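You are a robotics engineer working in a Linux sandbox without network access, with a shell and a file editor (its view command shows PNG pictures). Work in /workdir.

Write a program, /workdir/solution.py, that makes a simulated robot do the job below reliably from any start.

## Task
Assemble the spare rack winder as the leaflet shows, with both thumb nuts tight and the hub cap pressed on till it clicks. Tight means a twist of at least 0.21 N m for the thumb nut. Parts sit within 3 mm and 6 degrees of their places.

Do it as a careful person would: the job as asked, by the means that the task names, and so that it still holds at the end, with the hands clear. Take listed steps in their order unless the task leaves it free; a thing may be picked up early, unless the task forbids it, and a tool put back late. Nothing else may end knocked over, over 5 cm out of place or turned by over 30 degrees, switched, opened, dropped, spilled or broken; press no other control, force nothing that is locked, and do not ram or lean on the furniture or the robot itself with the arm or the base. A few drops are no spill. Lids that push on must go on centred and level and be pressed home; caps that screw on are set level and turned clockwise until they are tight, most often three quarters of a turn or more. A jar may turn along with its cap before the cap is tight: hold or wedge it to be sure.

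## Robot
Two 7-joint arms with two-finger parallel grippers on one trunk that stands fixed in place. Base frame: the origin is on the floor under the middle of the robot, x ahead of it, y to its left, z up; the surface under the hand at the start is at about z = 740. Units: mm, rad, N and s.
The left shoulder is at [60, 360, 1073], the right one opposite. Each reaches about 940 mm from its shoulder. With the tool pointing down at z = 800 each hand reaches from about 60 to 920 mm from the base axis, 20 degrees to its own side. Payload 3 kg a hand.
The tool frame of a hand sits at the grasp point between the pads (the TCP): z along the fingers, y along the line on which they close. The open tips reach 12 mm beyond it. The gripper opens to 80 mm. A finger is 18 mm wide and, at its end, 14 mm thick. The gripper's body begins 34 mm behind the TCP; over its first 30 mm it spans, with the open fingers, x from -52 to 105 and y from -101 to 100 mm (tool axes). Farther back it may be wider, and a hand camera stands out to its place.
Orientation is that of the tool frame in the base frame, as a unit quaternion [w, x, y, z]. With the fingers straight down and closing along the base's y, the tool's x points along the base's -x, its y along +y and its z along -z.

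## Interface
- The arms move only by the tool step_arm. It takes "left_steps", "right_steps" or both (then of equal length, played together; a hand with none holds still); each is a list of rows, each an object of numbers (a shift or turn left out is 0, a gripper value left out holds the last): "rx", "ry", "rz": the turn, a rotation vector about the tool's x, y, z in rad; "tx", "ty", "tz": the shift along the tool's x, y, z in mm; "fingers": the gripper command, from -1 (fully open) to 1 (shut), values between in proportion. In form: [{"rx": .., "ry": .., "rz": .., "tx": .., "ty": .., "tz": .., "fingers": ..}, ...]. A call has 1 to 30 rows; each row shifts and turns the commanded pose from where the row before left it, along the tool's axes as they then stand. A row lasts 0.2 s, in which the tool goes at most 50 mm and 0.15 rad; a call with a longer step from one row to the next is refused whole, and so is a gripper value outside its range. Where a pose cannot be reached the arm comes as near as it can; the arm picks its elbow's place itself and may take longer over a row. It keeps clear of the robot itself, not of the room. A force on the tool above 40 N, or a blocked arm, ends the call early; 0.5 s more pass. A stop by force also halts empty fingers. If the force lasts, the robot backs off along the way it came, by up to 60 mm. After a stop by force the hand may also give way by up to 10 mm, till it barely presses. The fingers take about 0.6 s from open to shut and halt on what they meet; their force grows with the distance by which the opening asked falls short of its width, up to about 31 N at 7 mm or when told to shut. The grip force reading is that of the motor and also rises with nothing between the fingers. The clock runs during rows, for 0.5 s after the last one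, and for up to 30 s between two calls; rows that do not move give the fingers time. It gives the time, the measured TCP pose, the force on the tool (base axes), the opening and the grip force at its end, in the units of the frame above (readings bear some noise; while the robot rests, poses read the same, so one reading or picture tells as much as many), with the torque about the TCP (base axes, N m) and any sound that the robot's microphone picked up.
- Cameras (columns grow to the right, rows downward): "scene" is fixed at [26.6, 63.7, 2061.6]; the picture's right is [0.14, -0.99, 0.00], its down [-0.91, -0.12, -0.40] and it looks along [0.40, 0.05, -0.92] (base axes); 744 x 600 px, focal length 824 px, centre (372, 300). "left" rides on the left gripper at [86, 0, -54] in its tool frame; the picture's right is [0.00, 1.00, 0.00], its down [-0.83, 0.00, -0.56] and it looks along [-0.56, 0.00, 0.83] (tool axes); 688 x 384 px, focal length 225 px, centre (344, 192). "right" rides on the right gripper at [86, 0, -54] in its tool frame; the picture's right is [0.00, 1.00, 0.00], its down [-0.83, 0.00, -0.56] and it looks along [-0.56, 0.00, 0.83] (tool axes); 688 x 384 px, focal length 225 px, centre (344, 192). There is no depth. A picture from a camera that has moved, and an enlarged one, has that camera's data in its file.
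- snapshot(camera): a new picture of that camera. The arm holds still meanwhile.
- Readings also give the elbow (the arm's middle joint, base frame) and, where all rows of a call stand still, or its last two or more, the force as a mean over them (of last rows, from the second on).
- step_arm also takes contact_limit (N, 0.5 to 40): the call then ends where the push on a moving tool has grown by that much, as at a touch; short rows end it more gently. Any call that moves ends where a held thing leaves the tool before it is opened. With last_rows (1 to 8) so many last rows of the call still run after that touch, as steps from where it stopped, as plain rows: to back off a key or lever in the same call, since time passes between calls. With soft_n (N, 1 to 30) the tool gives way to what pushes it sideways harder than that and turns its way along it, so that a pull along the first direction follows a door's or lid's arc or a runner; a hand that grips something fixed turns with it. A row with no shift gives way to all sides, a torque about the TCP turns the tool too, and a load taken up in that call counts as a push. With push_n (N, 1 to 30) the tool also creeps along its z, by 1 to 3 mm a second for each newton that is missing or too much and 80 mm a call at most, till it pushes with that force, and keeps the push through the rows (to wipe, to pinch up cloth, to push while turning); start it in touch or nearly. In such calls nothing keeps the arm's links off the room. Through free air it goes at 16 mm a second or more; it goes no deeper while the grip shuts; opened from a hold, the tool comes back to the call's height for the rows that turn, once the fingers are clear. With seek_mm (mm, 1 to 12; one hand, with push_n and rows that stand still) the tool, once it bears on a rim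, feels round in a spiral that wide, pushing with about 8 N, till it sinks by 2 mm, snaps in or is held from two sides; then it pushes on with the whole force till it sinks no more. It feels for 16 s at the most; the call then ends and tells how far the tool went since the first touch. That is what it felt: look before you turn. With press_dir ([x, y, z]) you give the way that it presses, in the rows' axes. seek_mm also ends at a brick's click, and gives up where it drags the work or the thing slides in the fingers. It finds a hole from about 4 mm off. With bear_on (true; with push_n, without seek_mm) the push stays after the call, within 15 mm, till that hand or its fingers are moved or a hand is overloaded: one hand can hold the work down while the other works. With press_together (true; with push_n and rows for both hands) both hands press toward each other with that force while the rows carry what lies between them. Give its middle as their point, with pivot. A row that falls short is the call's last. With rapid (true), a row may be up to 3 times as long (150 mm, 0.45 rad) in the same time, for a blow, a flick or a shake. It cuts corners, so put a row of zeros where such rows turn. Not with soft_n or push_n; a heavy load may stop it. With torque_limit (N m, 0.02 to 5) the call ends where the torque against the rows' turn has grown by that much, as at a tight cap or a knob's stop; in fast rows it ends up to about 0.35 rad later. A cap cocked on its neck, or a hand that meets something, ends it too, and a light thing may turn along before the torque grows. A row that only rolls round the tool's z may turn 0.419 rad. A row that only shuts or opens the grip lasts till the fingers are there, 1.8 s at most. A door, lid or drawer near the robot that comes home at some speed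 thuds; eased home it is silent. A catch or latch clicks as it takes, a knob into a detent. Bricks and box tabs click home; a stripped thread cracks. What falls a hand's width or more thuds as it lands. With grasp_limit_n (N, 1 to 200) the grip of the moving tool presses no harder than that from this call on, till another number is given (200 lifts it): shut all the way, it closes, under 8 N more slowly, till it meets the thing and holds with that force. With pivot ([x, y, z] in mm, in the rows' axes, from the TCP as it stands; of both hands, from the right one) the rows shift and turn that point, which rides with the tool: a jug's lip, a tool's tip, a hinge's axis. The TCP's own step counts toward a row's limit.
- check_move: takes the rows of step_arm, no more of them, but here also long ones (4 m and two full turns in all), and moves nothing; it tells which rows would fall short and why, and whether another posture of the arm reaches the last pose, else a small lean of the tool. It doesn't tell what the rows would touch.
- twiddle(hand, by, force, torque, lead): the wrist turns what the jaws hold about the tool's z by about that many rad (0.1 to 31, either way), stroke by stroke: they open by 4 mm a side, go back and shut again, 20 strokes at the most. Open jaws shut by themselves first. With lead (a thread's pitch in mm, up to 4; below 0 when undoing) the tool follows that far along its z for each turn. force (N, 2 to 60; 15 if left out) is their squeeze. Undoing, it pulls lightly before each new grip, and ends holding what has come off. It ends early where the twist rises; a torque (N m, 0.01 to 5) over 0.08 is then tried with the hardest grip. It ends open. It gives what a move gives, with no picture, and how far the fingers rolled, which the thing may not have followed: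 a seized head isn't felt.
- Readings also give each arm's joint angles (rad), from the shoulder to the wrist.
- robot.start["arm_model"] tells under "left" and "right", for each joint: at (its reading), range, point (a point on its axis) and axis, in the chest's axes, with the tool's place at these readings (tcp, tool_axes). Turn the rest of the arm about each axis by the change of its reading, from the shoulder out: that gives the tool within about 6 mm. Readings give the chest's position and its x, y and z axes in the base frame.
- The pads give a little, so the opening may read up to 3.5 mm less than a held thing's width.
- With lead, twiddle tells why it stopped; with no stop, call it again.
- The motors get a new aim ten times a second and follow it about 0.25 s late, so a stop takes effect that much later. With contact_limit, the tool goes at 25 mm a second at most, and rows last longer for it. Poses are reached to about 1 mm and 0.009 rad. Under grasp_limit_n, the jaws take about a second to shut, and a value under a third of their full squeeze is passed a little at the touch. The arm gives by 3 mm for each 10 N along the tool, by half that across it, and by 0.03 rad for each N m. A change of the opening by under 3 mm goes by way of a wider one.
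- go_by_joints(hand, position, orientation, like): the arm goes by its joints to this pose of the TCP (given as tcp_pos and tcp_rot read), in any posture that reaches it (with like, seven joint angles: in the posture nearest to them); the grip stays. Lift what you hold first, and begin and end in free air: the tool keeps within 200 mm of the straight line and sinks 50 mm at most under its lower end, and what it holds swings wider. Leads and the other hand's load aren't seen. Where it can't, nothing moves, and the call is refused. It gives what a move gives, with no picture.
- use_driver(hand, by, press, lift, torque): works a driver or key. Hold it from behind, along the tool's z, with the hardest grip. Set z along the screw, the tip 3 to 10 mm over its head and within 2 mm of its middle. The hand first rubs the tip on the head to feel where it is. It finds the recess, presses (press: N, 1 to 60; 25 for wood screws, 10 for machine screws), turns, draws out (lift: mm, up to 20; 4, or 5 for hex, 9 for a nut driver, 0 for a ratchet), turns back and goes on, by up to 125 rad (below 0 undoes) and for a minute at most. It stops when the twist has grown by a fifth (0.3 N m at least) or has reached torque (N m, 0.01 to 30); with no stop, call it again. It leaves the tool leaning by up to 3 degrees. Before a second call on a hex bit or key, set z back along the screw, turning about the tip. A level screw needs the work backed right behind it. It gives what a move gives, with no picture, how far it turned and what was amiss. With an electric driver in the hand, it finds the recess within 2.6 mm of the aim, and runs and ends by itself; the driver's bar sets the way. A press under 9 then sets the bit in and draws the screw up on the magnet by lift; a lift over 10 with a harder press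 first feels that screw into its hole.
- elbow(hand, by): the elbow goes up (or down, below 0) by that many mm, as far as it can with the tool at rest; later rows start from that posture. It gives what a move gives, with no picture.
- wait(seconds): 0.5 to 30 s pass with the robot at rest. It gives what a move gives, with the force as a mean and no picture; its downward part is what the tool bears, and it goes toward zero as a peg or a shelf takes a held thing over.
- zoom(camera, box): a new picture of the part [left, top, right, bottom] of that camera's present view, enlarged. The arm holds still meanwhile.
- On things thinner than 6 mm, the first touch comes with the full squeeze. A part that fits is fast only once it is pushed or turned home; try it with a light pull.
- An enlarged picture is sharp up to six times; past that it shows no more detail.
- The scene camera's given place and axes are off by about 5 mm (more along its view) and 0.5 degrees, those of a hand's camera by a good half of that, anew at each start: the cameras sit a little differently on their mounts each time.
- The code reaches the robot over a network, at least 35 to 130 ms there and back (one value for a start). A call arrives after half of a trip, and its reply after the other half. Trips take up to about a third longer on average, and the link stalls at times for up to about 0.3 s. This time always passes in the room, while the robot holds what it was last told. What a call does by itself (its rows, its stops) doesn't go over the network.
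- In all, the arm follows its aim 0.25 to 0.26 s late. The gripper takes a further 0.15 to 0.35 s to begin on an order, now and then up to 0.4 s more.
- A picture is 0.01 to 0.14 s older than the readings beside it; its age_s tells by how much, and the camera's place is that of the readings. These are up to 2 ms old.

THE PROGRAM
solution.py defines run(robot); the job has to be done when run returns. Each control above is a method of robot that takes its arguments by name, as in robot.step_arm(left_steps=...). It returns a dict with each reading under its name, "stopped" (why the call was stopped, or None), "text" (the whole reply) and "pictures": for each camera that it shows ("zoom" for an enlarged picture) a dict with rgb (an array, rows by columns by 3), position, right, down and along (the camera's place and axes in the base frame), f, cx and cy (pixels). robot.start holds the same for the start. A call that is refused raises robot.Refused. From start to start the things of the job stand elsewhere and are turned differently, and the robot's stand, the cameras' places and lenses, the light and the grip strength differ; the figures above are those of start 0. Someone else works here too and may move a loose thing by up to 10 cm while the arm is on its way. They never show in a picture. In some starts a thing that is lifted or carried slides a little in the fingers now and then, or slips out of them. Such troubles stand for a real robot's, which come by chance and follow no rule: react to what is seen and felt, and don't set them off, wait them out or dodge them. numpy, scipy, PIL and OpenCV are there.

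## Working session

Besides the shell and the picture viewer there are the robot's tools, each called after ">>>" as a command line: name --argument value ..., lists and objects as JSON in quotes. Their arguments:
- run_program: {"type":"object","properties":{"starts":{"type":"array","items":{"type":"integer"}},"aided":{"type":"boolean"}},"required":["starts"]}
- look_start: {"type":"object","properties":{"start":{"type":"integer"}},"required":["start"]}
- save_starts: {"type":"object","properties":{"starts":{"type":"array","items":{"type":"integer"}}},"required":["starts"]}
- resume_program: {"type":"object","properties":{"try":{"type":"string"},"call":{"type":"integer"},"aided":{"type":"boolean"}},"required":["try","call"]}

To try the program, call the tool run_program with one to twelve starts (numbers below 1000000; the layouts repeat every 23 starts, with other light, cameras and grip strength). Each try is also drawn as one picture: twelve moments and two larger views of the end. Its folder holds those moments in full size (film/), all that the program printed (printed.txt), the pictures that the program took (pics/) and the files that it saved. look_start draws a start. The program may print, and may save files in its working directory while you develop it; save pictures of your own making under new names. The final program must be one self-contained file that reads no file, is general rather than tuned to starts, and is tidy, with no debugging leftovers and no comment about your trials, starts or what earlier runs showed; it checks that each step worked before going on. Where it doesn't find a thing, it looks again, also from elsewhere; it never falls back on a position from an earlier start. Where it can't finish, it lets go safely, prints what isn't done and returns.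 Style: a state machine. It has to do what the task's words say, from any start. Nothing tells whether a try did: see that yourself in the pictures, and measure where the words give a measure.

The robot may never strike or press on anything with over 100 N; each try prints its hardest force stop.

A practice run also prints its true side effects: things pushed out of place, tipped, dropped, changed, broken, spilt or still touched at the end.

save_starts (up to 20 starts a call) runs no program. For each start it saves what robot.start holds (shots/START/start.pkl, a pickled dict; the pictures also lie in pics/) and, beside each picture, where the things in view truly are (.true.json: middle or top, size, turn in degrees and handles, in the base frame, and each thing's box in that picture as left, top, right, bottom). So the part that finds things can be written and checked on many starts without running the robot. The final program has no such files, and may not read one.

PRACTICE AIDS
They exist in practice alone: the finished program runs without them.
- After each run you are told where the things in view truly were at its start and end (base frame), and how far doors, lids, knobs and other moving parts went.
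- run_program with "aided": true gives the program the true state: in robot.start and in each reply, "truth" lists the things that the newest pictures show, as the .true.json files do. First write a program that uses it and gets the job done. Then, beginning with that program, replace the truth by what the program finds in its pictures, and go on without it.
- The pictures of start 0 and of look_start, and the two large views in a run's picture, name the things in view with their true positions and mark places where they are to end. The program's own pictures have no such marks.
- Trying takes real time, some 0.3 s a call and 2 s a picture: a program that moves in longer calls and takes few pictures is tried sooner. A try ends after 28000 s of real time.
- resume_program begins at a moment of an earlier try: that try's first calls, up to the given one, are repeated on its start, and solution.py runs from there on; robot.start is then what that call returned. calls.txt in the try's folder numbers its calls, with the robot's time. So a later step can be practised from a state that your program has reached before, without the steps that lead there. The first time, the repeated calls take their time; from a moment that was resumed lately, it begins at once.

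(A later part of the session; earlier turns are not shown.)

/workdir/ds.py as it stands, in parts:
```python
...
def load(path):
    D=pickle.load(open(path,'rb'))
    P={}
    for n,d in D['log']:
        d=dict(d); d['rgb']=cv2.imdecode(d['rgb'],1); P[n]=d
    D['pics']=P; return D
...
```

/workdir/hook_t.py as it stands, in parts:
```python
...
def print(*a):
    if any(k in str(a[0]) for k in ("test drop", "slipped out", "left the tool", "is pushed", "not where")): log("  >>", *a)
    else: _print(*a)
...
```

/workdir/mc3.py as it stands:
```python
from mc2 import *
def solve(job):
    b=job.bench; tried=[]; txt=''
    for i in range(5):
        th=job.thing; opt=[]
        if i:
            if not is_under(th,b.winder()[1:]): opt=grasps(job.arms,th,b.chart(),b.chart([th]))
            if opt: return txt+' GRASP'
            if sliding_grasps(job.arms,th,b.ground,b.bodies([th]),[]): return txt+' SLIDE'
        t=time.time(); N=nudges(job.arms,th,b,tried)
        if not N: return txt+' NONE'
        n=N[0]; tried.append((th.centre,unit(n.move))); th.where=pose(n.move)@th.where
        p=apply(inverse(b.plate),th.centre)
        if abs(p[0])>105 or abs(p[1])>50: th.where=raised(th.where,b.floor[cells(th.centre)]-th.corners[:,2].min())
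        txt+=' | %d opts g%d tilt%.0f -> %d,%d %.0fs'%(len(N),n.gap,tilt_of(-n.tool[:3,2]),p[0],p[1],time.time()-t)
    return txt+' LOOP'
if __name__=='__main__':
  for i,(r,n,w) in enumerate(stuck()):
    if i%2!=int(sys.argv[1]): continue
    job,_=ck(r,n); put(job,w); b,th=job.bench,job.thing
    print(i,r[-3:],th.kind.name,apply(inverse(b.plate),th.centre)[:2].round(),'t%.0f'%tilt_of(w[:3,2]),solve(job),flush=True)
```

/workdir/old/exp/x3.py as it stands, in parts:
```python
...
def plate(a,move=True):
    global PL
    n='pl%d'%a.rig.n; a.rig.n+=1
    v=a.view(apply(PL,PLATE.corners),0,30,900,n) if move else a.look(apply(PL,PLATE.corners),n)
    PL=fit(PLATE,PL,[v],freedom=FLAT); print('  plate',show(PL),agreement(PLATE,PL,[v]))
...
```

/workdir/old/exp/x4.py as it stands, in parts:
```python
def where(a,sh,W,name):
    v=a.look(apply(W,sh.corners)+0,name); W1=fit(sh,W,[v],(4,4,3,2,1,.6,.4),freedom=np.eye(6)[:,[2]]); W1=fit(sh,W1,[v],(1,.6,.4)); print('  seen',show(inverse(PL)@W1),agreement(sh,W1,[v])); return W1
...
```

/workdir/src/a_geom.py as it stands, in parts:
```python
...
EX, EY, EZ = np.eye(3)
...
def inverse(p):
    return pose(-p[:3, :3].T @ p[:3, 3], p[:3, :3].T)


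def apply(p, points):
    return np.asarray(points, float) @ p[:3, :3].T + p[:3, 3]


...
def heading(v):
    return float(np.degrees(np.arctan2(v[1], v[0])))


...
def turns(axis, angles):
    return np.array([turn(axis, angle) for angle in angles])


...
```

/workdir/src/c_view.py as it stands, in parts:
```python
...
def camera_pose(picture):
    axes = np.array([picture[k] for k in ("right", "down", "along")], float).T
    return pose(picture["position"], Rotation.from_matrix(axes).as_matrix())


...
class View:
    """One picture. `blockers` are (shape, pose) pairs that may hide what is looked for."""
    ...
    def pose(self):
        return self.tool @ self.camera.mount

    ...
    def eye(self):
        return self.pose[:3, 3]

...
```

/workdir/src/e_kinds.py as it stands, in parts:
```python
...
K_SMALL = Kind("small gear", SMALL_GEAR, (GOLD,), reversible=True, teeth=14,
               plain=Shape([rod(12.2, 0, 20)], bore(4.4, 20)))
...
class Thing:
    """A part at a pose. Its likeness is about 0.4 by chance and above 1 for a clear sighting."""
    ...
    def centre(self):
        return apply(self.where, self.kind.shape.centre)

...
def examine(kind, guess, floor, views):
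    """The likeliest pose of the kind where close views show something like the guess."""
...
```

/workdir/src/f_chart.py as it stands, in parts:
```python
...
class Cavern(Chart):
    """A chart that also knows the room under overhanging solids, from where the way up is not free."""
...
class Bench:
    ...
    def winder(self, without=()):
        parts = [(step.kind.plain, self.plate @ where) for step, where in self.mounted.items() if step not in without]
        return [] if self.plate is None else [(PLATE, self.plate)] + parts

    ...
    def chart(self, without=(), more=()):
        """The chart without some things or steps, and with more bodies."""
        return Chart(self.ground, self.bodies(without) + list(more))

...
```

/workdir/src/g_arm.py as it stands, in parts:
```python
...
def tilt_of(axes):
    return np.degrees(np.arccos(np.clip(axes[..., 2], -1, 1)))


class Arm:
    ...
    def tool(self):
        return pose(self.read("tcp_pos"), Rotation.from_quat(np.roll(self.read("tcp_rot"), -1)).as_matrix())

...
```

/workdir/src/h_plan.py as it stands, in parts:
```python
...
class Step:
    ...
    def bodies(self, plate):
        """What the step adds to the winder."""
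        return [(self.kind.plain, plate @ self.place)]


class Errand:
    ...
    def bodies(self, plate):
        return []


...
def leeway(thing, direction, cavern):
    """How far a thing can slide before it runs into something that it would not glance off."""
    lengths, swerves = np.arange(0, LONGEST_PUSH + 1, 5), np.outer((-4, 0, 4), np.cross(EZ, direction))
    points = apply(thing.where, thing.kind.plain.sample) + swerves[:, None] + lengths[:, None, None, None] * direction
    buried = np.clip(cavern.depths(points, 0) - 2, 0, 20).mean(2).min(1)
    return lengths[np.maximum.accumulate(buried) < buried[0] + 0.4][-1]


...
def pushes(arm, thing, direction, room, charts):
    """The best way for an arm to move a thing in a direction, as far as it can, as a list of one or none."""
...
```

```bash
cd /workdir && export OMP_NUM_THREADS=1 && cat > r1.py <<'E'
from mc3 import *
import json,copy
from PIL import Image
job,_=ck('028_start299',56); b=job.bench
def view(n):
    p=json.load(open('runs/034_start345/pics/%d_zoom.json'%n)); p['rgb']=np.array(Image.open('runs/034_start345/pics/%d_zoom.png'%n).convert('RGB'))
    cam=copy.copy(job.arms[0].camera); cam.mount=np.eye(4)
    return View(p,cam,camera_pose(p),b.winder())
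print(b.plate[:3,3])
W=[]
for ns in [(275,278),(323,326),(411,414)]:
    V=[view(n) for n in ns]
    g=Thing(K_SMALL,pose((628,129,758))@pose(-K_SMALL.shape.centre))
    s=examine(K_SMALL,g,748,V); print(ns,s.centre.round(1),s.where[:3,2].round(2),'%.2f'%s.likeness, apply(inverse(b.plate),s.centre).round(1)); W.append(s.where)
pickle.dump(W,open('w345.pkl','wb'))
for w in W[:2]:
    job,_=ck('028_start299',56); put(job,w); b,th=job.bench,job.thing
    cav=Cavern(b.ground,b.bodies([th])); charts=b.chart(),b.chart(without=[th]),cav
    for d in turns(EZ, heading(b.plate[:3, 0]) + np.arange(0, 360, 30))[:, :3, 0]:
        room=leeway(th,d,cav)
        print('%5.0f room %d'%(heading(d),room),[(n.arm.name,round(n.cost),n.gap,np.linalg.norm(n.move).round(),tilt_of(-n.tool[:3,2]).round()) for a in job.arms for n in pushes(a,th,d,max(room,30),charts)],flush=True)
E
time python r1.py
```

```text
[618.06  70.2  740.  ]
(275, 278) [624.1 129.7 760.6] [0.58 0.82 0.03] 0.34 [-59.5   6.1  20.6]
(323, 326) [624.2 129.4 758.5] [-0.62 -0.78  0.01] 0.40 [-59.2   6.2  18.5]
(411, 414) [624.4 129.8 759.1] [-0.62 -0.78 -0.01] 0.38 [-59.6   6.4  19.1]
  -90 room 0 []
  -60 room 10 []
  -30 room 70 []
    0 room 70 []
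   30 room 70 []
   60 room 10 []
   90 room 0 []
  120 room 70 []
  150 room 70 [('left', 59, 25, np.float64(15.0), np.float64(28.0))]
 -180 room 70 [('left', 14, 5, np.float64(18.0), np.float64(40.0))]
 -150 room 20 [('left', 15, 5, np.float64(16.0), np.float64(28.0))]
 -120 room 0 [('left', 27, 5, np.float64(16.0), np.float64(28.0))]
  -90 room 0 []
  -60 room 10 []
  -30 room 70 []
    0 room 70 []
   30 room 70 []
   60 room 70 []
   90 room 0 []
  120 room 0 []
  150 room 70 [('left', 150, 25, np.float64(15.0), np.float64(48.0))]
 -180 room 70 [('left', 15, 5, np.float64(18.0), np.float64(40.0))]
 -150 room 0 [('left', 20, 25, np.float64(14.0), np.float64(28.0))]
 -120 room 0 [('left', 32, 25, np.float64(14.0), np.float64(28.0))]
real	1m3.766s
user	1m3.257s
sys	0m0.275s
```

```bash
cd /workdir && cmp solution.py runs/034_start352/solution.py && echo "solution.py is the version that was tried"; sed -n 1,20p solution.py; sed -n 2417,2428p solution.py; sed -n 2543,2606p solution.py; for d in runs/034_*; do echo $d slips $(grep -c "has slipped" $d/printed.txt) missed $(grep -c "did not close" $d/printed.txt) notdone $(grep -c "Not done" $d/printed.txt); done
```

```text
solution.py is the version that was tried
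"""Assembles the spare rack winder.

The hand cameras are calibrated on the wall plate and the bench is surveyed. Then a state machine (class Job)
takes the leaflet's steps in order: look closely, plan a grasp, pick, put on, and check by sight.
"""
import functools
import itertools
import re
from collections import namedtuple
from enum import Enum

import cv2
import numpy as np
from scipy import ndimage
from scipy.linalg import block_diag
from scipy.spatial import ConvexHull
from scipy.spatial.transform import Rotation

# --------------------------------------------------------------------------
# Poses (4 x 4 matrices, mm; angles in degrees unless a rotation vector)
    def press(self):
        """Presses the gripped cap down, a millimetre at a time, until it is heard to click."""
        arm, rest = self.arm, self.arm.read("force")[2]
        for _ in range(20):
            arm.go(raised(arm.tool, -1))
            if re.search(r"heard:.*(snap|click)", self.link.now["text"]):
                self.fastened.add(self.step)
                break
            if arm.read("force")[2] > PRESS_FORCE + min(rest, 0) + 3 * (self.visits[State.PRESS] - 1):
                break
        return State.RELEASE

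    def tighten(self):
        """Turns on in small steps, reading the twist at the wrist. The pads slip over the nut's lobes at last."""
        arm, torques, peak = self.arm, [], 0.0
        arm.grip(0)
        while peak < AIMED_TORQUE and len(torques) < 45:
            arm.play([{"rz": 0.04}])
            torques.append(arm.read("wrist_torque")[2])
            peak = max(peak, sum(torques[-3:]) / 3)
        if peak > TIGHT_TORQUE:
            self.fastened.add(self.step)
        return State.RELEASE

    # Going on, and what to do about trouble

    def advance(self):
        step = self.agenda.pop(0)
        if step in AGENDA and step not in self.done:
            print(f"In place: {step}.")
            self.done.add(step)
        self.begin_step()
        return State.CHOOSE if self.agenda else State.FINISH

    def recover(self):
        """Gets the hand clear, and works out from the fingers whether a part is still held."""
        bench, arm, step = self.bench, self.arm, self.step
        self.link.call("wait", seconds=1)
        if self.holding and arm.opening < self.grip.hold.width - 6:
            print(f"The {step.kind.name} has slipped out of the fingers.")
            self.holding, self.slipped, self.surveyed = False, True, False
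            if step.offset(bench.plate, arm.tool @ self.grip.held) < 15:
                bench.mounted[step] = step.place
        if self.holding:
            arm.rise(arm.above(arm.tool, bench.chart(), arm.opening, 25)[2, 3] - arm.tool[2, 3])
        else:
            self.withdraw(release_opening(self.grip.hold) if self.clamped else 0)
        if isinstance(self.trouble, Stuck):
            self.trouble = None
            arm.unwind()
        if self.holding:
            return State.CARRY
        if isinstance(step, Errand) and self.visits[State.RECOVER] > 1:
            return State.ADVANCE
        return State.CHOOSE if arm.camera.calibrated else State.FIND_PLATE

    def let_go(self):
        """Gives up: a held part is put on the bench, and the hand is taken clear."""
        if self.holding:
            self.gate = -1
            if self.carry() is State.SET_DOWN:
                self.set_down()
        else:
            self.withdraw(release_opening(self.grip.hold) if self.clamped else 0)
        return State.ADVANCE if isinstance(self.step, Errand) and not self.holding else State.FINISH

    def finish(self):
        if self.holding:
            self.arm.lower(self.arm.tool[2, 3] - TABLE, 4)
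            self.withdraw(release_opening(self.grip.hold))
        self.use(self.arm).park(self.bench.chart())
        return State.DONE


def run(robot):
    Job(robot).run()
runs/034_start330 slips 2 missed 0 notdone 0
runs/034_start331 slips 0 missed 0 notdone 0
runs/034_start332 slips 1 missed 0 notdone 0
runs/034_start333 slips 2 missed 1 notdone 0
runs/034_start334 slips 0 missed 0 notdone 0
runs/034_start335 slips 0 missed 0 notdone 0
runs/034_start336 slips 1 missed 0 notdone 0
runs/034_start337 slips 1 missed 0 notdone 0
runs/034_start338 slips 2 missed 0 notdone 0
runs/034_start339 slips 1 missed 0 notdone 0
runs/034_start345 slips 1 missed 0 notdone 8
runs/034_start352 slips 0 missed 1 notdone 0
```

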